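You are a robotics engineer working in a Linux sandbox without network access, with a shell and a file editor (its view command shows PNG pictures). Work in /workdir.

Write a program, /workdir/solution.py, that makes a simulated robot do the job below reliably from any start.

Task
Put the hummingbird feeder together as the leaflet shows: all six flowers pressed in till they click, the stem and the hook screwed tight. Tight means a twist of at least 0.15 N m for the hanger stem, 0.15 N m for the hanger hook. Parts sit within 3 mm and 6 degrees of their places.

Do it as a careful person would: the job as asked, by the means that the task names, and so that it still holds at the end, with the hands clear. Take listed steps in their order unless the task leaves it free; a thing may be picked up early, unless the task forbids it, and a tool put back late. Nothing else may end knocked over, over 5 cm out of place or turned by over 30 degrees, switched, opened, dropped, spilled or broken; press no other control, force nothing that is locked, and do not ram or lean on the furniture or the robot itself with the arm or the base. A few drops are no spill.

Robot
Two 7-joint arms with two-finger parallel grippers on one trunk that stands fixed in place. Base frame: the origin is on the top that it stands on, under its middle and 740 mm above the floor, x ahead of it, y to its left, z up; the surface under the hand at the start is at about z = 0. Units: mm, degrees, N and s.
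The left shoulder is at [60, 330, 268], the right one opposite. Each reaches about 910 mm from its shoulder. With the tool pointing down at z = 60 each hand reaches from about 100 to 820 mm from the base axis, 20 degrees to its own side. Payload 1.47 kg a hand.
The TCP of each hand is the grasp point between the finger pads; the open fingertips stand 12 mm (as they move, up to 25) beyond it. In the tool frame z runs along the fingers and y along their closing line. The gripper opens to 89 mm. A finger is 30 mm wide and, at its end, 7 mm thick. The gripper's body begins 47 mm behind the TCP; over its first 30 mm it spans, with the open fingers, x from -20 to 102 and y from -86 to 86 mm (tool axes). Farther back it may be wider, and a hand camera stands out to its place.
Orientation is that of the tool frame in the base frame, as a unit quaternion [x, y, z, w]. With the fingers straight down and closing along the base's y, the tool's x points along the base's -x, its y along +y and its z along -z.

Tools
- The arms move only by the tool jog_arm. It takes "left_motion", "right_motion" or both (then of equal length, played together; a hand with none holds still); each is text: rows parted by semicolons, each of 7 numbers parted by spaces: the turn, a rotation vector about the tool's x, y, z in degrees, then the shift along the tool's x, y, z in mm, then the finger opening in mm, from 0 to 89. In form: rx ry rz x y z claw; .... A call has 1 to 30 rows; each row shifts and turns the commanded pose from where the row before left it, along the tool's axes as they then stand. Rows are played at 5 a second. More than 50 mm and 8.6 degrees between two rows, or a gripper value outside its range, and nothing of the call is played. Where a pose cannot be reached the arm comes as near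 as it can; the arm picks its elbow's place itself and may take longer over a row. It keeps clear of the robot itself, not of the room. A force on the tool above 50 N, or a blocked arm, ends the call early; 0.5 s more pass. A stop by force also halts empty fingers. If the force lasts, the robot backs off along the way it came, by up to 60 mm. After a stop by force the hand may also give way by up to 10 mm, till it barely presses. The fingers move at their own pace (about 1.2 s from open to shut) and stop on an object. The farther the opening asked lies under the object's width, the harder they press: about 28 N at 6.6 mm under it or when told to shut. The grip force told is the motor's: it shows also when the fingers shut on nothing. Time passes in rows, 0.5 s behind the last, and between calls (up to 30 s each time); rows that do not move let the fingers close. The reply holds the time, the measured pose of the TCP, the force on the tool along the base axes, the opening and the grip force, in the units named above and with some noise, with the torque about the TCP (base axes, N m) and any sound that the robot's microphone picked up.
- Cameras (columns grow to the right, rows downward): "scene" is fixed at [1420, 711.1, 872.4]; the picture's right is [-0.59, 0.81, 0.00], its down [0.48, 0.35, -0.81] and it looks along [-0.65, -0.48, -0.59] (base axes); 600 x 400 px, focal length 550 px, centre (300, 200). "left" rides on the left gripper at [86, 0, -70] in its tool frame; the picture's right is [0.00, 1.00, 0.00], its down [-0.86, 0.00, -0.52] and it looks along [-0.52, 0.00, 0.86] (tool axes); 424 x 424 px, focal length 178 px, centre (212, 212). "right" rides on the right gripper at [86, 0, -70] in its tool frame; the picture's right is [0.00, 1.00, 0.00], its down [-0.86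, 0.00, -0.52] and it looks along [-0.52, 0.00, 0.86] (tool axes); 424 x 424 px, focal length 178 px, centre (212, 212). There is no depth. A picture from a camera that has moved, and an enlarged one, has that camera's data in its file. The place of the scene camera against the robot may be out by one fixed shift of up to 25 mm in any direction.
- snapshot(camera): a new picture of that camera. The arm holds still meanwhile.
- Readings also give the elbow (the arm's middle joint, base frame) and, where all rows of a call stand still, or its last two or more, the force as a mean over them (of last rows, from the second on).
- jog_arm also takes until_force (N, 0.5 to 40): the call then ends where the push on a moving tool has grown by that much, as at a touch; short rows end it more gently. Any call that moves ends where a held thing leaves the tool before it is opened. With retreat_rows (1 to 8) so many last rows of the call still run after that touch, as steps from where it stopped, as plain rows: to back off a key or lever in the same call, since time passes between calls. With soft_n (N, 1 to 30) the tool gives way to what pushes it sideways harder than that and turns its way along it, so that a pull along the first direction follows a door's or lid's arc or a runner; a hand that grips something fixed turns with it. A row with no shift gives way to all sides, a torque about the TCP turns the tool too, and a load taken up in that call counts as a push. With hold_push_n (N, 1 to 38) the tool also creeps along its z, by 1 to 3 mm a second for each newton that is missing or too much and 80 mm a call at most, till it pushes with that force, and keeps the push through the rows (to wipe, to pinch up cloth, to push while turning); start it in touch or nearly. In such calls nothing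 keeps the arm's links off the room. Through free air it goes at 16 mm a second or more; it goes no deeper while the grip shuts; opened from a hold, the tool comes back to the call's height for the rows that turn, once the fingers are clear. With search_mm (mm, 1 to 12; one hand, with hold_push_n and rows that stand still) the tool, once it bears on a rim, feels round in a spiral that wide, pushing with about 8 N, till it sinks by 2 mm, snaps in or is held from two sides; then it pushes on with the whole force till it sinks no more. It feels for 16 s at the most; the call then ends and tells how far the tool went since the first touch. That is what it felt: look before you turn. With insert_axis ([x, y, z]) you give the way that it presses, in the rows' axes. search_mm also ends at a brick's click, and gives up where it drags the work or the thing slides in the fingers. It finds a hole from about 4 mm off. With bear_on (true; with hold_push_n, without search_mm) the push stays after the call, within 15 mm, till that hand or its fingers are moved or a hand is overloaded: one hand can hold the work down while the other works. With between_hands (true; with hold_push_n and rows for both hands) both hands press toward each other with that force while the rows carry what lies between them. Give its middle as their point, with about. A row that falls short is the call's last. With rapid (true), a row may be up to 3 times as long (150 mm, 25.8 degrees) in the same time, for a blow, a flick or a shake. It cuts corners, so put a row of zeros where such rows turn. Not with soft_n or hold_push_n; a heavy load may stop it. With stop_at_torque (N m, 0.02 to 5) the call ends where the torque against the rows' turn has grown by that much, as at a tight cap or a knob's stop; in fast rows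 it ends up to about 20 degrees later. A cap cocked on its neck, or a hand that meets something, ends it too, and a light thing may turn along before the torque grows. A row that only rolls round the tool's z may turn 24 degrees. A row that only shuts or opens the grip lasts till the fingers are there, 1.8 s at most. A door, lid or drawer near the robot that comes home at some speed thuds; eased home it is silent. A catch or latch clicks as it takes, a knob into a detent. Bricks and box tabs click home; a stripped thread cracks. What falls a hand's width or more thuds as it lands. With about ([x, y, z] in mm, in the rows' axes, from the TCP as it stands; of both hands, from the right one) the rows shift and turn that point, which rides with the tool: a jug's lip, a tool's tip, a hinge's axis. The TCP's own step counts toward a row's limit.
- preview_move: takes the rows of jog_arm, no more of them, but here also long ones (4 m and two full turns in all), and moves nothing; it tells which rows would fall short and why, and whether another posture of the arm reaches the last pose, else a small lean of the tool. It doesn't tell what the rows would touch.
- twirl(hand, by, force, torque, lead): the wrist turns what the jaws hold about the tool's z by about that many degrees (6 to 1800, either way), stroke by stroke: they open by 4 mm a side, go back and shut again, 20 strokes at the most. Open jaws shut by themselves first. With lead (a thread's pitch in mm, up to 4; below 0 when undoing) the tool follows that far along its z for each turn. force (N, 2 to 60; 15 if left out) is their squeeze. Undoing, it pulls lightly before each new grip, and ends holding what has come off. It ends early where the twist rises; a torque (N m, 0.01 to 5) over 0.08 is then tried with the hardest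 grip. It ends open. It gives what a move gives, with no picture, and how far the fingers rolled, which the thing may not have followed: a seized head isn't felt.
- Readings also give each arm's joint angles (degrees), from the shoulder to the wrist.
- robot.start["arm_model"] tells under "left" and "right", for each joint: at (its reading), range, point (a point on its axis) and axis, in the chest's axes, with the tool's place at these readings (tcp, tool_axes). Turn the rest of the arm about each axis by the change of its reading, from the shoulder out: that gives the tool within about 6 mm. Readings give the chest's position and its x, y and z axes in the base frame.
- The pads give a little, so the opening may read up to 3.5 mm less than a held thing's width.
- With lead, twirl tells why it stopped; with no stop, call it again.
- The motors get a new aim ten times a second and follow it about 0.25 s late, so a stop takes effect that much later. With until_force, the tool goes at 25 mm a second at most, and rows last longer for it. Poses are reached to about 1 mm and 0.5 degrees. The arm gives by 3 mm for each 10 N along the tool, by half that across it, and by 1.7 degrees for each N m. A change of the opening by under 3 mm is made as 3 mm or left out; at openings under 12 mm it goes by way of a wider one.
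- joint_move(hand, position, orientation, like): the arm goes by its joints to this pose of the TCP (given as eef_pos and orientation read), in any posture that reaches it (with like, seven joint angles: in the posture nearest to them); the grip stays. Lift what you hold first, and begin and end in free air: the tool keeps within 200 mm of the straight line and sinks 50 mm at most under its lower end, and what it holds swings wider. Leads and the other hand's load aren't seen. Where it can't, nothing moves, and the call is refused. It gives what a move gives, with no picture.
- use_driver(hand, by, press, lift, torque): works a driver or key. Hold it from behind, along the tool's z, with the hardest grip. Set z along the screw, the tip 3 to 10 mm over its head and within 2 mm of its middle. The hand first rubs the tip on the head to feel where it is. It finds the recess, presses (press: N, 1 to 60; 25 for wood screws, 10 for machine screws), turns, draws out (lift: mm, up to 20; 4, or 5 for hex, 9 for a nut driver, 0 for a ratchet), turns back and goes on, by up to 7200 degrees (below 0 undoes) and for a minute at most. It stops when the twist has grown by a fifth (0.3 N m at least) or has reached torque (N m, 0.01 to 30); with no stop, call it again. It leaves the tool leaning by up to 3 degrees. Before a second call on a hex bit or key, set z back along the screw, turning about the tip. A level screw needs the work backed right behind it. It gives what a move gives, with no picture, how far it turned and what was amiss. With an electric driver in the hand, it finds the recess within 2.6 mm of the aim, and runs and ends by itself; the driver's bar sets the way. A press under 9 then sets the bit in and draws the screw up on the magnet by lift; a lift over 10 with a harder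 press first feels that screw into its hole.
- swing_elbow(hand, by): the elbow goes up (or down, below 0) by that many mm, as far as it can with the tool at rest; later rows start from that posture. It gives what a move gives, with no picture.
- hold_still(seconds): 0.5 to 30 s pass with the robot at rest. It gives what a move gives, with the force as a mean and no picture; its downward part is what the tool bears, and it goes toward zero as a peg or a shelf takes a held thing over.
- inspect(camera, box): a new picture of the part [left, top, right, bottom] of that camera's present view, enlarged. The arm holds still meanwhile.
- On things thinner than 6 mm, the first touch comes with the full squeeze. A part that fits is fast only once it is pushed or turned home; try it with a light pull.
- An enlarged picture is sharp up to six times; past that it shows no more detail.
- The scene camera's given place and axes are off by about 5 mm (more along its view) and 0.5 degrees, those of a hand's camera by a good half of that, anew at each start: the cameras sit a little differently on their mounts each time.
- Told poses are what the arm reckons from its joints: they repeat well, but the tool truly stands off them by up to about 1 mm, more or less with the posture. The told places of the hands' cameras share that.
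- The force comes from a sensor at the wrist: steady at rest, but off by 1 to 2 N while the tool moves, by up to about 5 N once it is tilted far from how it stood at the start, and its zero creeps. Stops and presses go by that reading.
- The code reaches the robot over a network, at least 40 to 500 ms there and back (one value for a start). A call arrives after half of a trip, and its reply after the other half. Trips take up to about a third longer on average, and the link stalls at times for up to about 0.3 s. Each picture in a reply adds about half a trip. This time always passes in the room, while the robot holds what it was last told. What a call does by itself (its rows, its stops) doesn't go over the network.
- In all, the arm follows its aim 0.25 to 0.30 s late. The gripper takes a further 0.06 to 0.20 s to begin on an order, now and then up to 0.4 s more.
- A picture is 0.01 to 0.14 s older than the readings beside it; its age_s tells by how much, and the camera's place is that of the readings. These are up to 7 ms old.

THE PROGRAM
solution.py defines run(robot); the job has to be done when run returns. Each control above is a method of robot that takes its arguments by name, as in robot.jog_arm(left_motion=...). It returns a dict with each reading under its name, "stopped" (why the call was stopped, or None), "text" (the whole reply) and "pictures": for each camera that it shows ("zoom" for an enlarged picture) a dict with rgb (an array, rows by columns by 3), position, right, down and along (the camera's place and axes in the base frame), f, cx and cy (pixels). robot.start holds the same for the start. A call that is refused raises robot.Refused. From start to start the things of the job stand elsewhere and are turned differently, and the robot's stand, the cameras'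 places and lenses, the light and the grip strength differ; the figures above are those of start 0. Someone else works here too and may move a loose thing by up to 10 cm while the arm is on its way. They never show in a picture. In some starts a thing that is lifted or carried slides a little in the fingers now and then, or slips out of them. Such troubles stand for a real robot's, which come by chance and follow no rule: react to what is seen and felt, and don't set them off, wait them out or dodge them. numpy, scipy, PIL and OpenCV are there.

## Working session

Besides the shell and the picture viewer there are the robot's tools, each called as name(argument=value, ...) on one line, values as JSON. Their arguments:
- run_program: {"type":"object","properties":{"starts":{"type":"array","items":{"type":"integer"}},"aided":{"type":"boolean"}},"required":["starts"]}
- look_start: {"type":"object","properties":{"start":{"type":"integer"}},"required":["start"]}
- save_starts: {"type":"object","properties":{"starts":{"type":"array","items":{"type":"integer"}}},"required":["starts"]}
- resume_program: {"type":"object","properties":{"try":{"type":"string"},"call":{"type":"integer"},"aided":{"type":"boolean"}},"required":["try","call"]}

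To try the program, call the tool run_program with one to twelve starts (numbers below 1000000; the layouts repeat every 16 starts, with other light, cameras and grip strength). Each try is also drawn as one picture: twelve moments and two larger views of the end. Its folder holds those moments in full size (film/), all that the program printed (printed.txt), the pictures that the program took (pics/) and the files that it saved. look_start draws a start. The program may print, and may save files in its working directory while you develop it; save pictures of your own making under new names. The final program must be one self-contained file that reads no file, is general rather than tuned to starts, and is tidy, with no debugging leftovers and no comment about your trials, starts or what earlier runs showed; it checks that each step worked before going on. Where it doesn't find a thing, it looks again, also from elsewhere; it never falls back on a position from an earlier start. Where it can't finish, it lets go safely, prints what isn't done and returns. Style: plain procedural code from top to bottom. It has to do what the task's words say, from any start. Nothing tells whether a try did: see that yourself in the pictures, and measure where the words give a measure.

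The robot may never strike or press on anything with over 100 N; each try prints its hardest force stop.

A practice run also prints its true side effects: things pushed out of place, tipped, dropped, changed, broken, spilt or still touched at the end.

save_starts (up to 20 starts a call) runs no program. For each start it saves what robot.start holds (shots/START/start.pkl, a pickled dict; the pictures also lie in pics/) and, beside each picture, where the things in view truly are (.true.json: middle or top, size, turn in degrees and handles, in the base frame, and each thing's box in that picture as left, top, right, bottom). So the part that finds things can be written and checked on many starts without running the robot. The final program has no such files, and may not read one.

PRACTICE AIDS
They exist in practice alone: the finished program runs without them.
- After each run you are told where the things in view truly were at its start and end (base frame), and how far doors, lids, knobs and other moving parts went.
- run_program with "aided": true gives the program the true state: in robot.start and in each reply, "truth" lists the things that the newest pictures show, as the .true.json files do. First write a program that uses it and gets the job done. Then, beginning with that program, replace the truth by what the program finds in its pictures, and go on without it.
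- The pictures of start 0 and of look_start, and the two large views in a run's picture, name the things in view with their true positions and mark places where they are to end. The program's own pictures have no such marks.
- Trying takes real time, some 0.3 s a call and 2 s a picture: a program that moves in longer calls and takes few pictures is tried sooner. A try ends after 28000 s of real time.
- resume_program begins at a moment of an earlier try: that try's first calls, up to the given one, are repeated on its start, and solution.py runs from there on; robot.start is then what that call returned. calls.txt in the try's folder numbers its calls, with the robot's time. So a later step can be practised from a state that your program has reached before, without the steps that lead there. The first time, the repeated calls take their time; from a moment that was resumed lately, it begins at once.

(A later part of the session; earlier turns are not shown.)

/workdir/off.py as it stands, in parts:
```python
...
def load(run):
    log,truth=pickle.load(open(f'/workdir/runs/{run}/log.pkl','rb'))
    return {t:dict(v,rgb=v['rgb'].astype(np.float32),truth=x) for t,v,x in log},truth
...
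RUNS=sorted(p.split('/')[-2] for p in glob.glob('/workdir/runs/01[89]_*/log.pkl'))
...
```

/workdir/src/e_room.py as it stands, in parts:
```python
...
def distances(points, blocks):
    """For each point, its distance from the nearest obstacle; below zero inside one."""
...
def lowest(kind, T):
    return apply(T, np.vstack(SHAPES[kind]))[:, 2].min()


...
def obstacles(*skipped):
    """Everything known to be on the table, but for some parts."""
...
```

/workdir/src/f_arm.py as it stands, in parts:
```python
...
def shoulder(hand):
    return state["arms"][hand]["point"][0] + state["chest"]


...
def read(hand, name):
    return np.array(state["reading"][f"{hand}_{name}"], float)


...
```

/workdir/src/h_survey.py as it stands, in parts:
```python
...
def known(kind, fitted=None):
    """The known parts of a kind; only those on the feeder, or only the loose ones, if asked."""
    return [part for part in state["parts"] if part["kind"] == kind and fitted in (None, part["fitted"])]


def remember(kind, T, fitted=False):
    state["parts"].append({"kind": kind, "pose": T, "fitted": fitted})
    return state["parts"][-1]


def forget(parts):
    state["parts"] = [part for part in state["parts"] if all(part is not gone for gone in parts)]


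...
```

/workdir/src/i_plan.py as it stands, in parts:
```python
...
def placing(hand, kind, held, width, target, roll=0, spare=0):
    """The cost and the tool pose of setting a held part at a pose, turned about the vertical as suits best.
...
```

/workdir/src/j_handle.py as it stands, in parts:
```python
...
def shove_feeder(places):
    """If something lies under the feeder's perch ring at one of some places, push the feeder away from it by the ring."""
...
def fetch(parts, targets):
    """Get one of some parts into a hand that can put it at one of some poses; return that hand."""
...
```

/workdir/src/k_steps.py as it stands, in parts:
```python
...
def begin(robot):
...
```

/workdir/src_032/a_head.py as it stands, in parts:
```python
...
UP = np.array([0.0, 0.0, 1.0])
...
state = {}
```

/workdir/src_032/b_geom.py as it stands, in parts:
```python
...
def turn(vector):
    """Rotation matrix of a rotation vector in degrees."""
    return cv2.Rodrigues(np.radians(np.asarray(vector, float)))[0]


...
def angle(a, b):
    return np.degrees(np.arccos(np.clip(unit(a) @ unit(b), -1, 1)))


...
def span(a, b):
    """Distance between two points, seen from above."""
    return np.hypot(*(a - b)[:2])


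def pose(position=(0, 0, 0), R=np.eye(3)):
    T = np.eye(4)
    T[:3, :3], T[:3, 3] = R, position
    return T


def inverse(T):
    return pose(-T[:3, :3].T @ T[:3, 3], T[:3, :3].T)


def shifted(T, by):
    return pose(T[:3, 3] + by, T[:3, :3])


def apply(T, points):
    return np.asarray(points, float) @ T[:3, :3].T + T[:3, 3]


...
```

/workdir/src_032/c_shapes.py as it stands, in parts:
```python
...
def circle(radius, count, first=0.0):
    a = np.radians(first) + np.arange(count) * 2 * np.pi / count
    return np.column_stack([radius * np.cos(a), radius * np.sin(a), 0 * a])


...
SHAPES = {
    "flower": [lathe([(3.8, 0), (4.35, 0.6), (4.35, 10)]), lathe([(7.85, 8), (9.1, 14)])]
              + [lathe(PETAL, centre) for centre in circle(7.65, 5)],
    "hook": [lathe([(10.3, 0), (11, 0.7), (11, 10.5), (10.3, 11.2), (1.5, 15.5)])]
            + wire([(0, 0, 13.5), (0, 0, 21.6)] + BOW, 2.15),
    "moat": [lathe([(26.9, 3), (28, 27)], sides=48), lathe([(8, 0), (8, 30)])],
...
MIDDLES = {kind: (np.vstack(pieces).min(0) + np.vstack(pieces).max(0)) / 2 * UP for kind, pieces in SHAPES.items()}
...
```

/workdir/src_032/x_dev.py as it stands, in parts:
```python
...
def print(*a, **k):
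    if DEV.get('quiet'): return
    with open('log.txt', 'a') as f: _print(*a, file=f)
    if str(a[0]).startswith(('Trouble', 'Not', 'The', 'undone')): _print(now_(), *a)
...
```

```bash
cd /workdir && cat src/j_handle.py src/k_steps.py
```

```text
# ---------------------------------------------------------------- taking and carrying parts

def holds(hand):
    """Whether the fingers still stand on the part that they took."""
    held = state["held"][hand]
    return held is not None and read(hand, "grip_width") > max(held["width"] - 6, 1.0)


def grip(hand, kind, T, grasp):
    """Bring the open fingers round a part and close them on it."""
    G, width = grasp[:2]
    goal = T @ G
    move(hand, backed(goal, (goal[:3, 3] - state["aimed"][hand][:3, 3]) @ goal[:3, 2] - 3))
    bumped = glide(hand, goal, 5, until_force=5) and np.linalg.norm(tool(hand)[:3, 3] - goal[:3, 3]) > 2.5
    if bumped or not max(width - 6, 1.0) < set_claw(hand, width - 11) < width + 4:
        state["failed grasps"].append(goal)
        set_claw(hand, width + 7)
        move(hand, backed(state["aimed"][hand], 45))
        raise RuntimeError(f"the {hand} hand did not get hold of the {kind}")
    held = inverse(tool(hand)) @ T
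    held[1, 3] = inverse(G)[1, 3]
    state["held"][hand] = {"kind": kind, "pose": held, "width": width, "rest": T}


def pick(hand, part, grasp):
    """Go to a part, see that it is still there, and lift it."""
    kind = part["kind"]
    park(OTHER[hand])
    set_claw(hand, grasp[1] + 7)
    travel(hand, backed(part["pose"] @ grasp[0], 45))
    view = portrait(hand, part)
    T = refine([view], kind, part["pose"], (2, 2, 0.2, 0.5, 0.5, 3), reach=3)
    if kind == "cover":
        there = agreement([view], kind, T) > 0.8 or len(sighted_marks(view, kind, T, 2)) > 1
    else:
        there = agreement([view], kind, T) > 0.65 * USUAL_AGREEMENT[kind]
        forget([part])
    if not there:
        raise RuntimeError(f"the {kind} is no longer where it was")
    grip(hand, kind, T, grasp)
    forget([part])
    move(hand, shifted(state["aimed"][hand], 30 * UP), 10)


def let_go(hand, away=45 * UP):
    """Open the fingers a little, and draw the hand off."""
    set_claw(hand, state["held"][hand]["width"] + 6)
    state["held"][hand] = None
    move(hand, shifted(state["aimed"][hand], away), 15)


def set_down(hand, places):
    """Put a held part down on the first of some places that will do, lying as it lay."""
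    held = state["held"][hand]
    kind, rest = held["kind"], pose(R=held["rest"][:3, :3])
    for place in places:
        target = shifted(rest, place - UP * lowest(kind, rest))
        T = placing(hand, kind, held["pose"], held["width"], shifted(target, 6 * UP))[1]
        if T is not None:
            travel(hand, shifted(T, 15 * UP))
            slide(hand, -26 * UP, 4, until_force=3)
            if kind == "cover":
                remember(kind, tool(hand) @ held["pose"])
            return let_go(hand)
    raise RuntimeError(f"there is no room to put the {kind} down")


def measure_held(hand, other_eyes=()):
    """See how the held part really sits in the fingers."""
    if not holds(hand):
        raise RuntimeError(f"the {state['held'][hand]['kind']} has slipped out of the {hand} hand")
    held, now = state["held"][hand], tool(hand)
    kind, T = held["kind"], now @ held["pose"]
    views = [portrait(eye, {"kind": kind, "pose": T}) for eye in (hand, *other_eyes)]
    across = unit(np.cross(now[:3, 1], T[:3, 2]))
    frame = np.column_stack([across, np.cross(T[:3, 2], across), T[:3, 2]])
    snug = refine(views, kind, T, (0.6, 0.6, 0.3, 1, 1.5, 20), frame, reach=2.5)
    slid = refine(views, kind, T, (5, 0.6, 5, 1, 15, 20), frame, reach=8)
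    T = slid if agreement(views, kind, slid) > agreement(views, kind, snug) + 0.04 else snug
    held["pose"] = inverse(now) @ T


def hand_over(giver, takings):
    """Pass the held part to the other hand, in the air."""
    taker, held = OTHER[giver], state["held"][giver]
    kind = held["kind"]
    measure_held(giver)
    plan = meeting(giver, kind, inverse(held["pose"]), held["width"], takings)
    if plan is None:
        raise RuntimeError(f"the {kind} cannot be handed over")
    grasp, M = plan
    set_claw(taker, grasp[1] + 12)
    travel(giver, M @ inverse(held["pose"]))
    travel(taker, backed(M @ grasp[0], 55))
    measure_held(giver)
    part = {"kind": kind, "pose": tool(giver) @ held["pose"]}
    T = refine([portrait(taker, part)], kind, part["pose"], (1.5, 1.5, 0.5, 1, 1, 3), reach=3)
    grip(taker, kind, T, grasp)
    state["held"][taker]["rest"] = upright(T)
    let_go(giver, -60 * tool(giver)[:3, 2])
    measure_held(taker, [giver])
    park(giver)


def shove_feeder(places):
    """If something lies under the feeder's perch ring at one of some places, push the feeder away from it by the ring."""
    centre, state["unclear"] = on_feeder(0), []
    places = [place for place in places if 65 < span(place, centre) < 150]
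    if not places:
        return
    place = places[-1] * [1, 1, 0]
    blocks = obstacles(*[part for part in state["parts"] if part["fitted"] or span(middle_of(part), place) < 1])
    blocks.append(block(pose(place), (-18, -18, 0), (18, 18, 30), 18))
    rims = np.vstack([circle(70, 24) + 5 * UP, circle(107, 24) + 32 * UP])
    pushes = [far * way for far in (70, 45) for way in circle(1, 24) if way @ (centre - place) > 0
              and distances(centre + far * way + rims, blocks[:-1]).min() > 1]
    for push, hand, roll in product(sorted(pushes, key=lambda push: -span(centre + push, place)), HANDS[::-1], (90, -90, 180)):
        T = pose(centre - 132 * unit(push) + UP * (20 + finger_reach(0)), aim(bearing(push) + roll))
        ways = [shifted(T, share * (push + 15 * unit(push))) for share in (0, 0.25, 0.5, 0.75, 1)]
        if all(tightness(way, 0, blocks) < np.inf for way in ways) and all(workable(hand, way, blocks) for way in ways[::4]):
            park(OTHER[hand])
            set_claw(hand, 0)
            travel(hand, shifted(T, 30 * UP))
            if not glide(hand, T, 5, until_force=4):
                glide(hand, ways[-1], 5, until_force=7)
            move(hand, shifted(state["aimed"][hand], 50 * UP - 8 * unit(push)))
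            set_claw(hand, 89)
            locate(hand, known("cover")[0])
            return


def fetch(parts, targets):
    """Get one of some parts into a hand that can put it at one of some poses; return that hand."""
    kind = parts[0]["kind"]
    hands = ("right",) if kind in ("cover", *SCREWED) else HANDS
    finals, costs = final_grasps(kind), {}

    def placing_cost(hand, k, grasp):
        G, width, _, family = grasp
        if (hand, k, family) not in costs:
            costs[hand, k, family] = placing(hand, kind, inverse(G), width, targets[k], spare=8)[0]
        return costs[hand, k, family]

    for hand, k, part in product(hands, range(len(targets)), parts):
        grasp = best_grasp(hand, part, finals, lambda grasp: placing_cost(hand, k, grasp))
        if grasp:
            pick(hand, part, grasp)
            return hand
    for hand, part in product(hands[::-1], parts if kind in SCREWED or parts[0]["pose"][2, 2] < 0 else []):
        takings = [grasp for grasp in finals if grasp[3][1:3] == (0, 0) and placing_cost(hand, 0, grasp) < np.inf]
        grasp = best_grasp(OTHER[hand], part, grasps(kind),
                           lambda grasp: 0 if meeting(OTHER[hand], kind, *grasp[:2], takings) else np.inf)
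        if grasp:
            pick(OTHER[hand], part, grasp)
            hand_over(OTHER[hand], takings)
            return hand
    for hand, part in product(HANDS, parts):
        grasp = best_grasp(hand, part, rough_grasps(part), lambda grasp: 0)
        if grasp:
            pick(hand, part, grasp)
            set_down(hand, free_places(kind))
            raise RuntimeError(f"the {kind} had to be taken out into the open first")
    shove_feeder([middle_of(part) for part in parts if kind != "cover" and middle_of(part)[2] < PLATE_TOP])
    raise RuntimeError(f"the {kind} cannot be gripped where it lies")


def over(hand, foot):
    """The tool pose nearest to the present one that holds the part upright with its foot at a point."""
    held = state["held"][hand]["pose"]
    return pose(foot, upright(state["aimed"][hand] @ held)[:3, :3]) @ inverse(held)


def present(hand, targets, roll=0):
    """Carry the held part to where the camera sees both it and the first of some poses in reach; return that pose."""
    held = state["held"][hand]
    for target in targets:
        T = placing(hand, held["kind"], held["pose"], held["width"], target, roll)[1]
        if T is not None:
            travel(hand, shifted(peeking(T, held["kind"]), UP * 25 * (held["kind"] in ("cover", "moat"))))
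            measure_held(hand)
            return target
    raise RuntimeError(f"the {held['kind']} cannot be brought to its place")


def lower(hand, point, depth, force=3.0):
    """Lower the held part from just above a point until it touches; tell how deep below the point its foot came."""
    move(hand, over(hand, point + 3 * UP), 12)
    slide(hand, -(depth + 3) * UP, 2.5 if depth < 12 else 5, until_force=force)
    if not holds(hand):
        raise RuntimeError(f"the {state['held'][hand]['kind']} has slipped out of the {hand} hand")
    return point[2] - (tool(hand) @ state["held"][hand]["pose"])[2, 3]


def feel_in(hand, point, depth, enough, force=3.0):
    """Lower the held part into or onto its place, trying round about if it lands on the rim."""
    for offset in [0 * UP, *circle(1.2, 4), *circle(2.4, 7, 45)]:
        if lower(hand, point + offset, depth, force) > enough:
            return
        slide(hand, UP * max(3, point[2] + 3 - (tool(hand) @ state["held"][hand]["pose"])[2, 3]))
    raise RuntimeError(f"the {state['held'][hand]['kind']} does not go into its place")


def find_stud(hand, top, skip=None):
    """Measure where the end of a threaded stud is."""
    view = prepared(close_up(hand, top, 50), "stud", top, skip)
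    T = refine([view], "stud", pose(top), STANDING, reach=5)
    if agreement([view], "stud", T) < 0.5:
        raise RuntimeError("the stud is not to be seen in its place")
    return T[:3, 3]


# ---------------------------------------------------------------- screwing

def twist(hand, axis, by, step, push=0.0, feed=0.0, **options):
    """Turn the tool clockwise about an upright line, pressed down by `push` and sinking by `feed` millimetres."""
    start = state["aimed"][hand]
    count = int(abs(by) / step) + 1
    poses = [start, shifted(start, -push * UP)]
    for share in np.arange(1, count + 1) / count:
        poses.append(pose(axis - (push + feed * share) * UP, turn(-UP * by * share)) @ shifted(start, -axis))
    steps = [inverse(a) @ b for a, b in zip(poses, poses[1:])]
    rows = [np.concatenate([turn_vector(T[:3, :3]) * ([0, 0, 1] if step > 8 else 1), T[:3, 3]]) for T in steps]
    return play(hand, rows, loaded=True, **options)


def borne(hand):
    """The upward force on the tool at rest."""
    command("hold_still", seconds=0.6)
    return read(hand, "force")[2]


def start_thread(hand, stud):
    """Set the held part on a stud and turn it until a light pull shows that the thread has caught."""
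    for offset in [0 * UP, 0 * UP, *circle(1.3, 4), *circle(2.2, 4, 45)]:
        axis = stud + offset
        move(hand, over(hand, axis + 5 * UP), 12)
        twist(hand, axis, -150 - read(hand, "joint angles")[6], 8)
        free = borne(hand)
        lower(hand, axis, 6)
        twist(hand, axis, 300, 8, push=4, feed=0.8)
        slide(hand, 8 * UP, 2, loaded=True)
        if borne(hand) < free - 1.0:
            slide(hand, -4 * UP, 2, loaded=True)
            return axis
    raise RuntimeError(f"the thread of the {state['held'][hand]['kind']} does not catch")


def grip_anew(hand, axis, part):
    """Let go of a part on its thread, roll the hand back as far as it may go, and grip again."""
    kind, now = part["kind"], state["aimed"][hand]
    width, room = GRIPS[kind][0][1], read(hand, "joint angles")[6] + 160
    set_claw(hand, 42 if kind == "hook" else width + 10)
    move(hand, pose([*axis[:2], now[2, 3]], aim(heading_of(now))))
    twist(hand, axis, -(room // 180 * 180 if kind == "hook" else room), 23)
    found = set_claw(hand, 0)
    if found < 1:
        forget([part])
    if not max(width - 6, 1.0) < found < width + 4:
        raise RuntimeError(f"the {kind} is not felt on its stud")


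def tighten(hand, axis, torque, push):
    """Bear down and turn slowly; tell whether the part resisted with the torque asked."""
    slide(hand, -push * UP, 6, loaded=True)
    if twist(hand, axis, 70, 2.5, stop_at_torque=torque):
        return True
    slide(hand, push * UP, loaded=True)
    return False


def screw_tight(hand, part, axis):
    """Run a part down its thread, stroke by stroke, until it is seated and tight."""
    for _ in range(22):
        grip_anew(hand, axis, part)
        by = 160 - read(hand, "joint angles")[6]
        if not twist(hand, axis, by, 12, push=5, feed=by / 330, stop_at_torque=0.1):
            slide(hand, 5 * UP, loaded=True)
            continue
        grip_anew(hand, axis, part)
        if tighten(hand, axis, *TIGHTENING[part["kind"]]):
            return
    raise RuntimeError(f"the {part['kind']} does not come tight")


def rest_on(hand, axis, height, opening):
    """Let go of a screwed part and set the fingertips on top of it, to feel that it is all the way down."""
    set_claw(hand, 42)
    seated = axis * [1, 1, 0] + UP * (height + finger_reach(opening))
    move(hand, pose(seated + 9 * UP, aim(heading_of(state["aimed"][hand]))))
    twist(hand, axis, min(0, -read(hand, "joint angles")[6]), 23)
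    set_claw(hand, opening)
    if not slide(hand, -15 * UP, 3, until_force=3) or abs(tool(hand)[2, 3] - seated[2]) > 2.5:
        raise RuntimeError("the screwed part is not felt at its height")


# ---------------------------------------------------------------- the steps of the leaflet

def on_feeder(height):
    """The point on the feeder's axis at a height above its foot."""
    return known("cover")[0]["pose"][:3, 3] + UP * (height - COVER_FOOT)


def put_cover_on():
    if not known("cover"):
        survey()
    cover, dish = known("cover")[0], known("dish")[0]
    set_claw("right", 89)
    locate("right", cover)
    calibrate("right", cover)
    state.setdefault("cover's place", cover["pose"][:3, 3])
    if span(cover["pose"][:3, 3], dish["pose"][:3, 3]) < 150:
        fetch([cover], [pose(state["cover's place"] + 6 * UP)])
        raise RuntimeError("the cover had to be taken off the dish first")
    locate("right", dish)
    foot = dish["pose"][:3, 3]
    targets = [pose(foot + COVER_FOOT * UP)]
    hand = fetch([cover], targets)
    present(hand, targets)
    feel_in(hand, foot + DISH_STUD * UP - 8 * UP, DISH_STUD - COVER_FOOT - 4, DISH_STUD - COVER_FOOT - 11, 4)
    find_stud(hand, foot + DISH_STUD * UP)
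    remember("cover", upright(tool(hand) @ state["held"][hand]["pose"]), True)
    let_go(hand)


def set_flowers():
    for hand in [hand for hand in HANDS if hand not in state["calibrated"]]:
        set_claw(hand, 89)
        locate(hand, known("cover")[0])
        calibrate(hand, known("cover")[0])
    for _ in range(10):
        set_claw("left", 89)
        holes = open_holes("left")
        if len(known("flower", True)) == 6:
            return
        if not holes:
            raise RuntimeError("no hole of the cover is seen open")
        flowers = sorted(find("flower"), key=lambda part: span(middle_of(part), on_feeder(0)))
        targets = [pose(hole - 6.5 * UP) for hole in sorted(holes, key=lambda hole: -span(hole, shoulder("left")))]
        hand = fetch(flowers, targets)
        hole = present(hand, targets)[:3, 3] + 4.3 * UP
        view = prepared(close_up(hand, hole, 70), "cover", hole)
        seen = [at_height(view, pixel, hole[2]) for pixel in view["marks"]]
        seen = [place for place in seen if span(place, hole) < 8]
        if not seen:
            raise RuntimeError("the hole is not to be seen in its place")
        feel_in(hand, seen[0] + 2.2 * UP, 6, 3.5, 7)
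        let_go(hand)
    raise RuntimeError("the flowers do not stay in their holes")


def press_flowers():
    set_claw("right", 0)
    open_holes("right")
    if len(known("flower", True)) < 6:
        set_flowers()
        open_holes("right")
    if len(known("flower", True)) < 6:
        raise RuntimeError("not all six flowers are seen in their holes")
    seated = on_feeder(PLATE_TOP + 14.5 + finger_reach(0))[2]
    for count, flower in enumerate(known("flower", True)):
        before = on_feeder(0)
        if count:
            locate("right", known("cover")[0])
        if span(before, on_feeder(0)) > 20:
            raise RuntimeError("the feeder has been moved")
        above = pose([*flower["pose"][:2, 3], seated + 15], aim(bearing(before - shoulder("right"))))
        travel("right", above)
        for force in (18, 28, 39):
            slide("right", UP * (seated - 25 - state["aimed"]["right"][2, 3]), 3, until_force=force)
            if "snap" in state["reading"]["text"]:
                break
        if abs(tool("right")[2, 3] - seated) > 3.5:
            raise RuntimeError("a flower does not go down into its hole")


def screw_stem_on():
    axis = screw_part_on("stem", DISH_STUD, STEM_FOOT)
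    rest_on("right", axis, MOAT_FOOT, 15)
    twist("right", axis, 110, 8, push=12.5)
    slide("right", 75 * UP, 15)


def put_moat_on():
    set_claw("left", 89)
    locate("left", known("cover")[0])
    targets = [pose(on_feeder(MOAT_FOOT))]
    hand = fetch(find("moat"), targets)
    present(hand, targets)
    stem = known("stem", True)[0]
    T = refine([portrait(hand, stem)], "stem", stem["pose"], STANDING)
    top = apply(T, (STEM_STUD - STEM_FOOT) * UP)
    feel_in(hand, top, STEM_STUD - MOAT_FOOT + 3, STEM_STUD - MOAT_FOOT - 3)
    remember("moat", upright(tool(hand) @ state["held"][hand]["pose"]), True)
    let_go(hand)


def screw_hook_on():
    axis = screw_part_on("hook", STEM_STUD, HOOK_FOOT)
    rest_on("right", axis, HOOK_TOP, 0)
    slide("right", 30 * UP, 15)


def screw_part_on(kind, stud_height, foot_height):
    """Fetch a part and screw it down on its stud, or go on with it if it is already there; return its axis."""
    set_claw("right", 89)
    locate("right", known("cover")[0])
    if known(kind, True):
        axis, part = on_feeder(0), known(kind, True)[0]
        part["pose"] = part["pose"] @ pose(R=turn(60 * UP))
        set_claw("right", 42)
        travel("right", pose(on_feeder(foot_height + GRIPS[kind][0][0] + 12), aim(bearing(part["pose"][:3, 0]) % 180 - 60)))
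    else:
        targets = [pose(on_feeder(stud_height))]
        hand = fetch(find(kind), targets)
        present(hand, targets, 120)
        axis = start_thread(hand, find_stud(hand, on_feeder(stud_height), (known("stem", True) or [None])[0]))
        state["held"][hand] = None
        part = remember(kind, pose(on_feeder(foot_height)), True)
    screw_tight("right", part, axis)
    return axis


# ---------------------------------------------------------------- the job

def free_hands():
    """Put down whatever a hand still holds, and take both hands clear."""
    for hand in HANDS:
        if not holds(hand):
            state["held"][hand] = None
            if read(hand, "grip_width") > state["claw"][hand] + 1.5:
                set_claw(hand, read(hand, "grip_width") + 12)
    for hand in sorted(HANDS, key=holds):
        if holds(hand):
            kind = state["held"][hand]["kind"]
            set_down(hand, [state["cover's place"]] if kind == "cover" else free_places(kind))
        park(hand)


def attempt(step, tries):
    """Try a step until it works, with free hands and a new look round after trouble."""
    for count in range(tries):
        try:
            if count:
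                free_hands()
            if count % 2 == 0 and count:
                survey()
            step()
            return True
        except (RuntimeError, state["robot"].Refused) as trouble:
            print(f"Trouble: {trouble}.")
    return False


def begin(robot):
    start = robot.start
    state.update({"robot": robot, "reading": start, "chest": np.array(start["chest position"], float),
                  "fixtures": {}, "parts": [], "failed grasps": [], "unclear": [], "calibrated": set()})
    state["arms"] = {hand: {key: np.array(value, float) for key, value in start["arm_model"][hand].items()} for hand in HANDS}
    state["aimed"] = {hand: tool(hand) for hand in HANDS}
    state["claw"] = {hand: 89.0 for hand in HANDS}
    state["held"] = {hand: None for hand in HANDS}
    state["mount"] = {hand: np.zeros(6) for hand in HANDS}
    state["white"] = {hand: np.ones(3) for hand in HANDS}


STEPS = [(survey, 2, "find the parts"), (put_cover_on, 6, "put the cover on"), (set_flowers, 16, "set the flowers in their holes"),
         (press_flowers, 4, "press the flowers in"), (screw_stem_on, 8, "screw the stem tight"),
         (put_moat_on, 8, "put the moat on"), (screw_hook_on, 10, "screw the hook tight")]


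def run(robot):
    begin(robot)
    undone = list(STEPS)
    while undone and attempt(*undone[0][:2]):
        undone.pop(0)
    attempt(free_hands, 2)
    print("Not done: " + ", ".join(text for _, _, text in undone) + "." if undone else "The feeder is put together.")
```

```bash
cd /workdir && cat src/x_dev.py e.py mk.sh t10.py dbg.py ed.py; nproc; ls runs | tail -30
```

```text
# ======== dev only
import pickle, os, traceback, time as _time
from PIL import Image
np.set_printoptions(precision=1, suppress=True, linewidth=220)
DEV = dict(n=0, calls=0, truth={}, depth=0, pics=[], maxtries=None, views=[])
_print = print
def print(*a, **k):
    if DEV.get('quiet'): return
    with open('log.txt', 'a') as f: _print(*a, file=f)
    if str(a[0]).startswith(('Trouble', 'Not', 'The', 'undone')): _print(now_(), *a)
def pp(T): return '%s tilt %.1f' % (np.round(T[:3, 3], 1).tolist(), angle(T[:3, 2], UP))
def now_(): return '[c%d t%.0f]' % (DEV['calls'], state['reading']['time'])
_command = command
def command(name, **a):
    DEV['calls'] += 1
    r = _command(name, **a)
    if r.get('truth'):
        DEV['truth'] = r['truth']
        for t in r['truth']:
            if 'leaflet' in t['name'] and np.abs(np.array(t['centre']) - DEV.setdefault('leaf', t['centre'])).max() > 1.5:
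                DEV['leaf'] = t['centre']; print('The leaflet moved', t['centre'], t['yaw'])
    if r.get('stopped') and DEV.get('loud', True):
        h = 'left' if 'left_motion' in a or a.get('hand') == 'left' else 'right'
        print('     stop', now_(), r['stopped'][:22], 'torque' if 'torque' in r['stopped'] else 'force' if 'force on the tool changed' in r['stopped'] else r['stopped'][22:], tool(h)[:3, 3], 'F', r[h + '_force'], 'Tz', r[h + '_ft_torque'][2])
    if name == 'hold_still' and a['seconds'] == 0.5: print('      Tz', r['right_ft_torque'][2], 'Fz', r['right_force'][2], 'z %.1f' % tool('right')[2, 3], 'j7', r['right_joint angles'][6])
    if 'heard' in r.get('text', ''): print('     ', now_(), [l for l in r['text'].split('\n') if 'heard' in l])
    return r
def truth_near(kind, p):
    c = [t for t in DEV['truth'] if kind in t['name']]
    if not c: return ''
    t = min(c, key=lambda t: np.linalg.norm(np.array(t['centre']) - p))
    return ' TRUE d=%s tilt %s' % (p - t['centre'], t['tilt'])
def overlay(v, kind, T):
    im = np.clip(v['rgb'], 0, 255).astype(np.uint8)
    if T is not None:
        for q in np.round(outline(v, SHAPES[kind], T)[1]).astype(int): im[q[1]-1:q[1]+1, q[0]-1:q[0]+1] = (0, 0, 255)
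    for q in np.round(v.get('marks', [])).astype(int): im[max(q[1]-2,0):q[1]+2, max(q[0]-2,0):q[0]+2] = (0, 255, 255)
    return im
def keep(tag, views, kind, T, T0=None):
    DEV['n'] += 1
    Image.fromarray(np.hstack([overlay(v, kind, T) for v in views])).save('d%03d_%s.jpg' % (DEV['n'], tag), quality=88)
    with open('views.pkl', 'ab') as f:
        pickle.dump((DEV['n'], tag, kind, T0, T, [{k: (np.clip(x, 0, 255).round().astype(np.uint8) if k == 'rgb' else x) for k, x in v.items() if k not in ('tint', 'mask', 'hidden')} for v in views], [dict(p) for p in state['parts']], DEV['truth']), f)
_refine = refine
def refine(views, kind, T, *a, **k):
    out = _refine(views, kind, T, *a, **k); DEV['last'] = (views, kind, T, out); return out
def traced(name, after=None):
    f = globals()[name]
    def g(*a, **k):
        DEV['last'] = None; t0 = _time.process_time()
        try: out = f(*a, **k)
        except RuntimeError as e:
            if DEV.get('last') and after and not getattr(e, 'kept', 0):
                v, kind, T0, T = DEV['last']; keep('FAIL_' + name, v, kind, T, T0); e.kept = 1
                print('  ', now_(), name, 'FAILED', 'd%03d' % DEV['n'], 'agree %.2f' % agreement(v, kind, T))
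            raise
        text = after(out, *a) if after else ''
        if text is not None: print('  ', now_(), name, text, ('cpu %.0f' % (_time.process_time() - t0)) if _time.process_time() - t0 > 6 else '')
        return out
    g.__name__ = name; globals()[name] = g
def fitted_(tag, T=None):
    if not DEV.get('last'): return 'nothing'
    v, kind, T0, T1 = DEV['last']; T = T1 if T is None else T; keep(tag + '_' + kind, v, kind, T, T0)
    return 'd%03d %s %s agree %.2f moved %s' % (DEV['n'], kind, pp(T), agreement(v, kind, T), T[:3, 3] - T0[:3, 3])
def _exam(out, hand, colour, point):
    p = state['parts'][-1]
    if DEV.get('last') and p is not DEV.get('lastpart') and not p['fitted'] and span(middle_of(p), point) < 70:
        DEV['lastpart'] = p; v = DEV['last'][0]; keep('exam_' + p['kind'], v, p['kind'], p['pose'])
        return 'd%03d %s %s agree %.2f' % (DEV['n'], p['kind'], pp(p['pose']), agreement(v, p['kind'], p['pose'])) + truth_near(p['kind'], middle_of(p))
    if DEV.get('last'): keep('exam_none', DEV['last'][0], 'flower', None)
    return 'NOTHING at %s d%03d' % (point, DEV['n'])
def _held(out, hand, *a):
    h = state['held'][hand]; T = tool(hand) @ h['pose']; v, kind, T0, _ = DEV['last']; keep('held_' + kind, v, kind, T, T0)
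    return 'd%03d %s agree %.2f shift(tool) %s axis change %.1f w %.1f' % (DEV['n'], kind, agreement(v, kind, T), tool(hand)[:3, :3].T @ (T[:3, 3] - T0[:3, 3]), angle(T[:3, 2], T0[:3, 2]), read(hand, 'grip_width')) + truth_near(kind, apply(T, MIDDLES[kind]))
def _stock(hand, view, centre, f=take_stock):
    keep('stock', [view], 'flower', None); return f(hand, view, centre)
take_stock = _stock
traced('survey', lambda out: str({k: (T[:2, 3].tolist(), round(bearing(T[:3, 0]))) for k, T in state['fixtures'].items()}) + str([(p['kind'], p['pose'][:2, 3].round().tolist()) for p in state['parts']]))
traced('locate', lambda out, h, p: h + ' ' + fitted_('locate') + truth_near(p['kind'], middle_of(p)))
traced('calibrate', lambda out, h, p: '%s %s ' % (h, np.round(state['mount'][h], 2).tolist()) + fitted_('cal'))
traced('examine', _exam)
traced('measure_held', _held)
traced('pick', lambda out, h, p, g: '%s %s w %.1f hd %.0f tl %.0f ' % (h, g[3], read(h, 'grip_width'), heading_of(tool(h)), angle(tool(h)[:3, 2], -UP)) + fitted_('pick'))
traced('find_stud', lambda out, *a: fitted_('stud'))
traced('lower', lambda out, h, p, *a: '%s depth %.1f hd %.0f tl %.0f' % (p, out, heading_of(tool(h)), angle(tool(h)[:3, 2], -UP)))
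traced('borne', lambda out, h: '%.2f z %.1f j7 %.0f' % (out, tool(h)[2, 3], read(h, 'joint angles')[6]))
traced('twist', lambda out, h, ax, by, *a: None if by < 5 else 'by %.0f z %.1f j7 %.0f F %s T %s w %.1f' % (by, tool(h)[2, 3], read(h, 'joint angles')[6], read(h, 'force'), state['reading'][h + '_ft_torque'], read(h, 'grip_width')))
traced('open_holes', lambda out, h: 'open %d filled %s' % (len(out), len(known('flower', True))))
def yaws():
    if not DEV['truth']: return ''
    r = command('snapshot', camera='scene'); y = {t['name'].split()[1]: t['yaw'] for t in r['truth']}
    return 'dish %s stem rel %s hook rel %s' % (y.get('dish'), wrap(y.get('dish', np.nan) - y.get('stem', np.nan)), wrap(y.get('stem', np.nan) - y.get('hook', np.nan)))
traced('rest_on', lambda out, h, *a: 'z %.1f %s' % (tool(h)[2, 3], yaws()))
traced('screw_stem_on', lambda out: yaws())
traced('hand_over'); traced('set_down'); traced('tighten', lambda out, *a: str(out) + ' ' + yaws())
STEPS = [(globals()[s.__name__], n, t) for s, n, t in STEPS]
_attempt = attempt
_free = free_hands
def free_hands():
    DEV['k'] = DEV.get('k', 0) + 1
    with open('state_free%d.pkl' % DEV['k'], 'wb') as f: pickle.dump((DEV['calls'], {k: v for k, v in state.items() if k != 'robot'}, state['robot'].start['pictures']), f)
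    print('   ', now_(), 'free_hands', DEV['k']); return _free()
def attempt(step, tries):
    print('==', now_(), step.__name__)
    with open('state_%s.pkl' % step.__name__, 'wb') as f: pickle.dump((DEV['calls'], {k: v for k, v in state.items() if k != 'robot'}, state['robot'].start['pictures']), f)
    return _attempt(step, min(tries, DEV['maxtries'] or tries))
def resume_at(robot, folder, name):
    calls, st, pictures = pickle.load(open('/workdir/runs/%s/state_%s.pkl' % (folder, name), 'rb'))
    state.update(st, robot=robot); robot.start = dict(robot.start, pictures=pictures); DEV['calls'] = calls
    undone = STEPS[[s[0].__name__ for s in STEPS].index(name):]
    while undone and attempt(*undone[0][:2]): undone.pop(0)
    attempt(free_hands, 2); print('undone', [s[2] for s in undone])
DEV['maxtries']=5
#!/bin/bash
cd /workdir; cat src/[a-w]_*.py src/x_dev.py "$1" > solution.py; python3 -m py_compile solution.py
exec(open('/workdir/off.py').read())
import types
fits=pickle.load(open('v/fits.pkl','rb'))
for r in RUNS:
    n=int(r.split('start')[1]); st=pickle.load(open('shots/%d/start.pkl'%(n%16),'rb'))
    begin(types.SimpleNamespace(start=st)); L,T=load(r)
    for nm,key,off in(('board','peg',0),('leaflet','leaflet',92)):
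        b=[t for t in T if key in t['name']][0]; state['fixtures'][nm]=pose([*b['centre'][:2],0],turn(UP*(b['yaw']-90)))@pose([off,0,0])
    d=np.array([t for t in T if 'dish' in t['name']][0]['centre'])*[1,1,0]
    remember('dish',pose(d),True); remember('cover',pose(d+27*UP),True)
    for (rr,k),F in fits.items():
        if rr==r: remember(k.split()[0],F)
    out='L%d'%(n%16); t0=time.time()
    def pick(h,p,g):
        global out
        out+=' %s%s%s/%.0f'%(h[0],p['kind'][0],g[3][1:] if g[3] else 'ROUGH',angle((p['pose']@g[0])[:3,2],-UP)); forget([p])
    def hand_over(*a):
        global out; out+='>'
    def set_down(h,pl):
        global out; out+='v%d'%len(pl)
    holes=list(d+circle(54.1,6)+33*UP); holes.sort(key=lambda h:-span(h,shoulder('left')))
    for kind,z in [('flower',0)]*6+[('stem',60),('moat',129.4),('hook',164.5)]:
        try:
            h,t=fetch(known(kind,False),[pose(x) for x in holes] if kind=='flower' else [pose(d+z*UP)])
            if kind=='flower': holes=[x for x in holes if span(x,t[:3,3])>1]
            remember(kind,pose(d+54*UP) if kind=='stem' else t,True)
        except RuntimeError as e: out+=' !'+str(e)[-12:]
    print(out.replace(', ',','),'%.0fs'%(time.time()-t0),flush=True)
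exec(open('/workdir/off.py').read())
def at(run,name):
    calls,st,pics=pickle.load(open(f'/workdir/runs/{run}/state_{name}.pkl','rb')); state.clear(); state.update(st); return calls
def picview(path,hand):
    j=json.load(open(path[:-4]+'.json')); rgb=cv2.GaussianBlur(np.array(Image.open(path).convert('RGB'),np.float32),(0,0),.7)
    return dict(hand=hand,rgb=rgb,f=j['f'],centre=np.array([j['cx'],j['cy']])-.5,origin=np.array(j['position']),axes=np.array([j['right'],j['down'],j['along']]))
def survey_views(run):
    fs=[f for f in sorted(glob.glob(f'/workdir/runs/{run}/pics/*.png')) if '/000_' not in f and ('left' in f or 'right' in f)][:4]
    return [picview(f,'left' if 'left' in f else 'right') for f in fs]
import re
def sub(f,old,new,n=1):
    p='/workdir/src/'+f; s=open(p).read(); assert old in s,(f,old[:60]); open(p,'w').write(s.replace(old,new) if n==0 else s.replace(old,new,n))
def fun(f,name,new):
    p='/workdir/src/'+f; s=open(p).read(); m=re.search(r'^(@cache\n)?def %s\(.*?(?=\n\n\n|\Z)'%name,s,re.S|re.M); assert m,name
    tail=s[m.end():] or '\n'
    open(p,'w').write(s[:m.start()]+new.strip('\n')+tail if new else s[:m.start()].rstrip('\n')+tail)
2
021_start5
021_start6
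021_start8
021_start9
022_start5
022_start8
023_start0
023_start2
023_start5
023_start6
024_start0
025_start0
026_start0
027_start0
028_start0
029_start0
030_start0
031_start0
032_start100
032_start101
032_start102
032_start103
032_start104
032_start106
032_start107
032_start108
032_start109
032_start110
032_start97
032_start98
```

```bash
cd /workdir && cat off.py && python3 - <<'E'
s=open('t10.py').read()
s=s.replace("""            h,t=fetch(known(kind,False),[pose(x) for x in holes] if kind=='flower' else [pose(d+z*UP)])
""","""            tg=[pose(x) for x in holes] if kind=='flower' else [pose(d+z*UP)]; last[0]=None
            h=fetch(known(kind,False),tg)
            t=tg[0]
            if last[0] and last[0][0]==h:
                g=last[0][1]; t=next(t for t in tg if placing(h,kind,inverse(g[0]),g[1],t)[1] is not None)
""")
s=s.replace("forget([p])\n","forget([p]); last[0]=(h,g)\n")
s=s.replace("    out='L%d'","    last=[None]; out='L%d'")
s=s.replace("    def set_down","    def shove_feeder(pl):\n        global out; out+=' SHOVE'\n    def set_down")
open('t10.py','w').write(s)
E
timeout 560 python3 t10.py
```

```text
import glob,pickle,time,sys,json
for f in sorted(glob.glob('/workdir/src/[a-x]_*.py')): exec(compile(open(f).read(),f,'exec'))
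def load(run):
    log,truth=pickle.load(open(f'/workdir/runs/{run}/log.pkl','rb'))
    return {t:dict(v,rgb=v['rgb'].astype(np.float32),truth=x) for t,v,x in log},truth
def tile(ims,cols,name='v/a.png',size=None):
    ims=[np.clip(i,0,255).astype(np.uint8) for i in ims]
    ims=[np.dstack([i]*3) if i.ndim==2 else i for i in ims]
    if size: ims=[cv2.resize(i,(size,size*i.shape[0]//i.shape[1]),interpolation=cv2.INTER_AREA) for i in ims]
    h=max(i.shape[0] for i in ims); w=max(i.shape[1] for i in ims); rows=-(-len(ims)//cols)
    out=np.zeros((rows*h,cols*w,3),np.uint8)
    for k,i in enumerate(ims): out[k//cols*h:k//cols*h+i.shape[0],k%cols*w:k%cols*w+i.shape[1]]=i
    Image.fromarray(out).save('/workdir/'+name)
RUNS=sorted(p.split('/')[-2] for p in glob.glob('/workdir/runs/01[89]_*/log.pkl'))
def prep(r):
    L,T=load(r); state.update(white={h:np.ones(3) for h in HANDS},score={},fixtures={},mount={h:np.zeros(6) for h in HANDS})
    balance(L['A']); balance(L['C'])
    for v in L.values(): v['rgb']=(v['rgb']/state['white'][v['hand']]).astype(np.float32)
    try:
        state['mount']['left']=pickle.load(open('/workdir/v/mounts.pkl','rb'))[0][r].copy()
        for v in L.values(): mounted(v)
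    except Exception: pass
    return L,T
def draw(v,kind,T):
    im=v['rgb'].copy()
    for q in np.round(outline(v,SHAPES[kind],T)[1]).astype(int): im[q[1]-1:q[1]+1,q[0]-1:q[0]+1]=(0,0,255)
    for q in np.round(v.get('marks',[])).astype(int): im[q[1]-2:q[1]+2,q[0]-2:q[0]+2]=(0,255,255)
    return im
_print0=_print; print=_print; DEV['quiet']=True
def recs(run):
    f=open(f'/workdir/runs/{run}/views.pkl','rb'); out={}
    while True:
        try: n,tag,kind,T0,T,vs,parts,truth=pickle.load(f)
        except EOFError: return out
        out[n]=dict(tag=tag,kind=kind,T0=T0,T=T,views=[dict(v,rgb=v['rgb'].astype(np.float32)) for v in vs],parts=parts,truth=truth)
L1 lf(12,0,6)/13 lf(12,-8,6)/11 lf(0,0,6)/1 lf(0,0,6)/2 lf(60,-8,3)/5 lf(48,-8,3)/9 rs(0,0,16)/0 lm(12,0,11)/9 lh(-108,-8,3)/10> 20s
L3 lf(60,-8,3)/1 lf(24,-8,6)/24 lf(12,0,3)/12 lf(60,-8,3)/11 lf(-12,-8,3)/46 lf(60,-8,3)/17 rs(0,0,16)/0 lm(12,0,11)/12 lhROUGH/0v8 !e open first 6s
L6 lf(60,-8,3)/1 lf(0,0,6)/1 lf(0,0,6)/1 lf(60,-8,3)/14 lf(60,-8,6)/2 lfROUGH/0v8 !e open first rs(0,0,16)/0 lm(0,0,11)/1 lh(-108,-8,3)/7> 12s
L9 lf(12,0,6)/11 lf(60,-8,3)/8 lf(12,0,6)/12 lf(0,0,6)/0 lf(0,0,6)/1 lfROUGH/0v8 !e open first rs(0,0,16)/0 lm(12,0,11)/10 lhROUGH/0v8 !e open first 10s
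L2 lf(0,0,6)/1 lf(0,0,6)/1 lf(0,0,6)/1 lf(0,0,6)/2 lf(0,0,6)/1 rf(60,-8,3)/14 rs(0,0,16)/0 lm(0,0,11)/1 lhROUGH/0v8 !e open first 8s
L4 lf(24,0,3)/24 lf(24,-8,6)/23 lf(24,-8,6)/25 lf(12,0,3)/11 lf(12,0,6)/12 lf(0,8,6)/0 rs(0,0,16)/0 lm(12,0,6)/12 lh(-84,-8,3)/20> 15s
L5 lf(0,0,6)/1 lf(0,0,6)/1 lf(60,-8,3)/13 lf(0,0,6)/1 lf(0,0,6)/1 lf(0,0,6)/0 rs(0,0,16)/0 lm(0,0,11)/1 lhROUGH/0v8 !e open first 10s
L7 lf(24,-8,6)/23 lf(60,-8,3)/5 lf(12,0,3)/12 lf(12,0,6)/12 lf(0,0,6)/2 lf(60,-8,3)/5 rs(0,0,16)/0 lm(12,0,11)/11 lh(-84,-8,6)/1> 9s
L8 lf(0,0,6)/0 lf(0,0,6)/1 lf(0,0,6)/2 lf(0,0,6)/1 lf(0,8,6)/0 lf(48,-8,3)/11 rs(0,0,16)/0 lm(24,0,11)/8 lh(-96,-8,3)/7> 7s
L10 lf(0,0,6)/1 lf(0,0,6)/1 lf(60,-8,3)/6 lf(0,0,6)/1 lf(60,-8,3)/3 lfROUGH/0v8 !e open first rs(0,0,16)/0 lm(0,0,11)/1 lh(-96,-8,6)/6> 12s
L11 lf(60,-8,3)/5 lf(0,-8,6)/0 lf(-12,0,3)/13 lf(0,0,6)/1 lf(0,8,6)/2 lf(60,-8,3)/10 rs(0,0,16)/0 lm(0,0,11)/1 lhROUGH/0v8 !e open first 6s
L12 lf(0,8,6)/1 lf(0,0,6)/1 lf(0,0,6)/1 lf(0,0,6)/1 lf(0,0,6)/1 lf(0,0,6)/1 rs(0,0,16)/0 lm(-12,0,11)/13 lh(-96,-8,3)/6> 9s
L13 lf(24,-8,6)/24 lf(24,-8,6)/23 lf(12,0,6)/12 lf(12,-8,6)/11 lf(60,-8,3)/2 lf(60,-8,3)/14 rs(0,0,16)/0 lm(12,0,11)/12 lh(-96,-8,3)/8> 11s
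L14 lf(60,-8,3)/3 lf(60,-8,3)/8 lf(12,0,6)/12 lf(-12,-8,3)/46 lf(0,0,6)/0 lfROUGH/0v8 !e open first rs(0,0,16)/0 lm(12,0,11)/12 lh(-84,-8,3)/25> 13s
L15 lf(12,0,6)/12 lf(60,-8,3)/3 lf(12,0,6)/12 lf(0,0,6)/1 lf(0,0,6)/1 lf(60,-8,3)/2 rs(0,0,16)/0 lm(24,0,11)/7 lhROUGH/0v8 !e open first 6s
L0 lf(60,-8,3)/10 lf(0,0,6)/1 lf(0,0,6)/0 lf(0,0,6)/1 lf(0,0,6)/0 lfROUGH/0v8 !e open first rs(0,0,16)/0 lm(0,0,11)/1 lh(-84,-8,3)/4> 6s
```

```bash
cd /workdir && cat > t19.py <<'E'
exec(open('/workdir/off.py').read())
import types
fits=pickle.load(open('v/fits.pkl','rb'))
rng=np.random.default_rng(int(sys.argv[3]) if len(sys.argv)>3 else 0)
kind,lean=sys.argv[1],float(sys.argv[2])
for r in RUNS:
    n=int(r.split('start')[1]); st=pickle.load(open('shots/%d/start.pkl'%(n%16),'rb'))
    begin(types.SimpleNamespace(start=st)); L,T=load(r)
    for nm,key,off in(('board','peg',0),('leaflet','leaflet',92)):
        b=[t for t in T if key in t['name']][0]; state['fixtures'][nm]=pose([*b['centre'][:2],0],turn(UP*(b['yaw']-90)))@pose([off,0,0])
    d=np.array([t for t in T if 'dish' in t['name']][0]['centre'])*[1,1,0]
    remember('dish',pose(d),True); remember('cover',pose(d+27*UP),True)
    for (rr,k),F in fits.items():
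        if rr==r and (kind=='flower' or 'flower' not in k): remember(k.split()[0],F)
    if kind in('moat','hook'):
        forget(known('stem')); remember('stem',pose(d+54*UP),True)
    out='L%d'%(n%16); t0=time.time()
    def pick(h,p,g):
        global out
        out+=' %s%s%s/%.0f'%(h[0],p['kind'][0],g[3] if g[3] else 'ROUGH',angle((p['pose']@g[0])[:3,2],-UP)); forget([p])
    def hand_over(*a):
        global out; out+='>'
    def shove_feeder(pl):
        global out; out+=' SHOVE'
    def set_down(h,pl,*a):
        global out; out+='v%d'%len(pl)
    holes=list(d+circle(54.1,6)+33*UP); holes.sort(key=lambda h:-span(h,shoulder('left')))
    old=known(kind,False)[0]; forget([old])
    for trial in range(2):
        while True:
            R=turn(UP*rng.uniform(0,360))@turn([0,lean,0])@turn(UP*rng.uniform(0,360))
            p=old['pose'][:3,3]*[1,1,0]+np.append(rng.normal(0,50,2),0)
            P=pose(p,R)@pose(-MIDDLES[kind]); x,y,_=np.abs(apply(inverse(state['fixtures']['board']),p))
            P=shifted(P,UP*((10 if x<165 and y<140 else 0)-lowest(kind,P)))
            if distances(apply(P,np.vstack(SHAPES[kind])),obstacles()).min()>-0.1: break
        part=remember(kind,P); out+=' | %s'%apply(inverse(state['fixtures']['board']),p)[:2].round().astype(int).tolist()
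        try: fetch([part],[pose(x) for x in holes[:2]] if kind=='flower' else [pose(d+{'stem':60,'moat':129.4,'hook':164.5}[kind]*UP)])
        except RuntimeError as e: out+=' !'+str(e)[-12:]
        forget([part])
    print(out.replace(', ',','),'%.0fs'%(time.time()-t0),flush=True)
E
(timeout 500 python3 t19.py flower 180 > v/f180.txt 2>&1 &) ; timeout 500 python3 t19.py stem 92; sleep 5; cat v/f180.txt
```

```text
L1 | [-38,-77] ls(7,-96,0,3)/8> | [-9,-32] ls(7,96,0,6)/4> 15s
L3 | [-101,-83] ls(7,-84,-8,6)/10> | [-133,-122] ls(7,96,0,6)/5> 35s
L6 | [-104,-68] ls(7,96,0,6)/4> | [-121,-96] ls(7,96,0,6)/7> 17s
L9 | [-60,-68] ls(7,96,0,6)/6> | [-135,-66] ls(7,96,0,6)/7> 11s
L2 | [-129,-119] ls(7,-96,0,6)/4> | [17,-109] ls(7,-96,0,6)/5> 3s
L4 | [-66,-51] ls(7,-96,-8,3)/8> | [-87,-140] ls(7,-96,0,6)/5> 19s
L5 | [-44,-20] ls(40,96,8,3)/7> | [-60,-34] ls(7,96,0,6)/4> 17s
L7 | [-81,-138] ls(40,84,8,6)/8> | [-100,-78] ls(7,-96,0,6)/6> 19s
L8 | [-40,-126] ls(7,96,0,3)/11> | [-23,-31] ls(7,96,0,6)/7> 24s
L10 | [-142,-72] ls(7,96,0,6)/7> | [-123,-72] ls(40,-96,-8,3)/8> 37s
L11 | [-71,-33] ls(7,-96,0,6)/7> | [-53,-66] ls(7,96,0,6)/5> 9s
L12 | [-85,-81] ls(7,-96,0,6)/4> | [-128,-206] lsROUGH/0v8 !e open first 5s
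L13 | [-95,-98] ls(7,96,0,6)/7> | [-38,-93] ls(7,-84,0,3)/8> 20s
L14 | [-40,-95] ls(7,-96,0,6)/5> | [-94,-15] ls(7,96,0,3)/8> 13s
L15 | [-84,-2] ls(7,-96,0,6)/5> | [-93,-55] ls(7,-96,0,6)/6> 8s
L0 | [-150,-49] ls(7,-72,0,3)/20> | [-109,-56] ls(7,-96,0,6)/4> 18s
L1 | [-44,-121] lfROUGH/0v8 !e open first | [-14,-77] lfROUGH/0v8 !e open first 218s
```

```bash
cd /workdir && pkill -f t19.py; grep -n "Trouble\|examine\|pick\|free_hands\|set_down" runs/032_start109/log.txt | tail -45 | cut -c1-200
```

```text
7:   [c39 t74] pick right (21, 0, 0, 6) w 31.2 hd -3 tl 0 d004 cover [608.7, -408.4, 10.6] tilt 0.1 agree 0.90 moved [-0.1 -0.2  0.3] 
17:   [c78 t140] examine d013 flower [561.7, 47.5, 8.8] tilt 1.6 agree 0.94 TRUE d=[ 0.4 -0.4 -1.6] tilt 0 
18:   [c82 t148] examine d014 stem [497.3, 78.8, 7.6] tilt 0.1 agree 0.75 TRUE d=[ 0.2  0.8 -2.2] tilt 0 
19:   [c86 t157] examine d015 flower [439.6, 47.1, 9.8] tilt 2.4 agree 0.94 TRUE d=[ 0.2  0.3 -0.7] tilt 0 
20:   [c90 t165] examine d016 moat [725.6, 85.7, 8.2] tilt 1.8 agree 0.97 TRUE d=[ 1.1  0.6 -1.8] tilt 0 
21:   [c99 t188] pick left (19, 24, -8, 6) w 28.9 hd -144 tl 23 d017 flower [563.8, 48.4, 8.9] tilt 1.7 agree 0.96 moved [2.1 0.9 0.1] 
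25:   [c121 t229] examine d021 flower [623.0, -202.6, 41.6] tilt 38.7 agree 0.90 TRUE d=[-0.5  0.8  3.7] tilt 40 
27:   [c132 t253] pick left (19, 24, 0, 3) w 28.9 hd 120 tl 15 d023 flower [623.1, -203.0, 41.7] tilt 38.7 agree 0.95 moved [ 0.1 -0.4  0.1] 
32:   [c159 t299] pick left (19, 24, -8, 6) w 28.9 hd -34 tl 26 d028 flower [439.0, 47.4, 9.9] tilt 2.2 agree 0.95 moved [-0.7  0.3  0.1] 
37:   [c186 t346] examine NOTHING at [ 606.5 -138.8   22. ] d034 
38:   [c191 t354] examine NOTHING at [ 615.5 -180.2   22. ] d035 
39:   [c199 t370] examine NOTHING at [ 628.9 -197.2   22. ] d037 
40:   [c204 t381] examine NOTHING at [ 657.  -148.9   22. ] d038 
41:   [c208 t387] examine NOTHING at [ 629.1 -195.7   22. ] d039 
42:Trouble: no loose flower is to be seen.
43:    [c208 t387] free_hands 1
46:   [c226 t423] examine NOTHING at [ 641.3 -175.    22. ] d044 
47:   [c230 t430] examine NOTHING at [ 606.1 -138.3   22. ] d045 
48:   [c235 t440] examine NOTHING at [ 626.8 -176.6   22. ] d046 
49:   [c239 t446] examine NOTHING at [ 657.4 -124.8   22. ] d047 
50:   [c254 t479] examine NOTHING at [ 658.4 -142.8   22. ] d050 
51:   [c258 t485] examine d051 hook [593.2, -208.1, 75.6] tilt 123.3 agree 0.00 TRUE d=[  83.  -343.8   43.1] tilt 101 
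52:Trouble: no loose flower is to be seen.
53:    [c258 t485] free_hands 2
57:   [c282 t532] examine d055 flower [637.5, 215.5, 14.6] tilt 1.7 agree 0.94 TRUE d=[-0.2  0.4  4.2] tilt 0 
58:   [c286 t540] examine d056 flower [699.4, 257.7, 17.0] tilt 57.3 agree 0.91 TRUE d=[1.4 0.2 4.2] tilt 58 
59:   [c290 t548] examine d057 flower [648.6, 305.6, 8.1] tilt 55.3 agree 0.93 TRUE d=[1.1 0.5 5.7] tilt 56 
60:   [c294 t556] examine d058 flower [431.3, 128.8, 13.5] tilt 0.5 agree 0.92 TRUE d=[ 0.3 -0.3  3. ] tilt 0 
61:   [c302 t573] examine d059 hook [526.5, 169.1, 25.8] tilt 100.5 agree 0.74 TRUE d=[0.3 0.6 3. ] tilt 101 
62:   [c310 t591] pick left (19, 12, 0, 6) w 28.5 hd -31 tl 12 d060 flower [431.1, 129.1, 13.5] tilt 0.5 agree 0.96 moved [-0.2  0.3  0. ] 
69:   [c334 t633] pick FAILED d065 agree 0.00
70:Trouble: the flower is no longer where it was.
71:    [c334 t633] free_hands 3
74:   [c347 t657] examine d069 flower [644.8, 147.4, 36.3] tilt 168.7 agree 0.92 TRUE d=[-1.   0.2  3. ] tilt 180 
75:   [c355 t673] pick left (19, 60, -8, 3) w 28.9 hd 19 tl 4 d070 flower [699.0, 257.4, 17.0] tilt 57.3 agree 0.90 moved [-0.4 -0.3  0. ] 
80:   [c380 t719] pick left (19, 48, -8, 3) w 27.7 hd 46 tl 8 d075 flower [649.4, 306.4, 8.0] tilt 55.6 agree 0.95 moved [ 0.8  0.8 -0.1] 
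83:Trouble: the left arm was stopped: stopped (left hand): the held thing left the tool; the commanded pose is now the measured one.
84:    [c382 t723] free_hands 4
87:   [c406 t770] examine NOTHING at [ 656.5 -220.1   22. ] d078 
89:   [c418 t825] pick left None w 28.9 hd 2 tl 0 d080 flower [644.3, 147.2, 36.3] tilt 168.7 agree 0.85 moved [-0.5 -0.3 -0. ] 
91:   [c424 t837] set_down  
92:Trouble: the flower had to be taken out into the open first.
93:== [c424 t837] free_hands
94:    [c424 t837] free_hands 5
```

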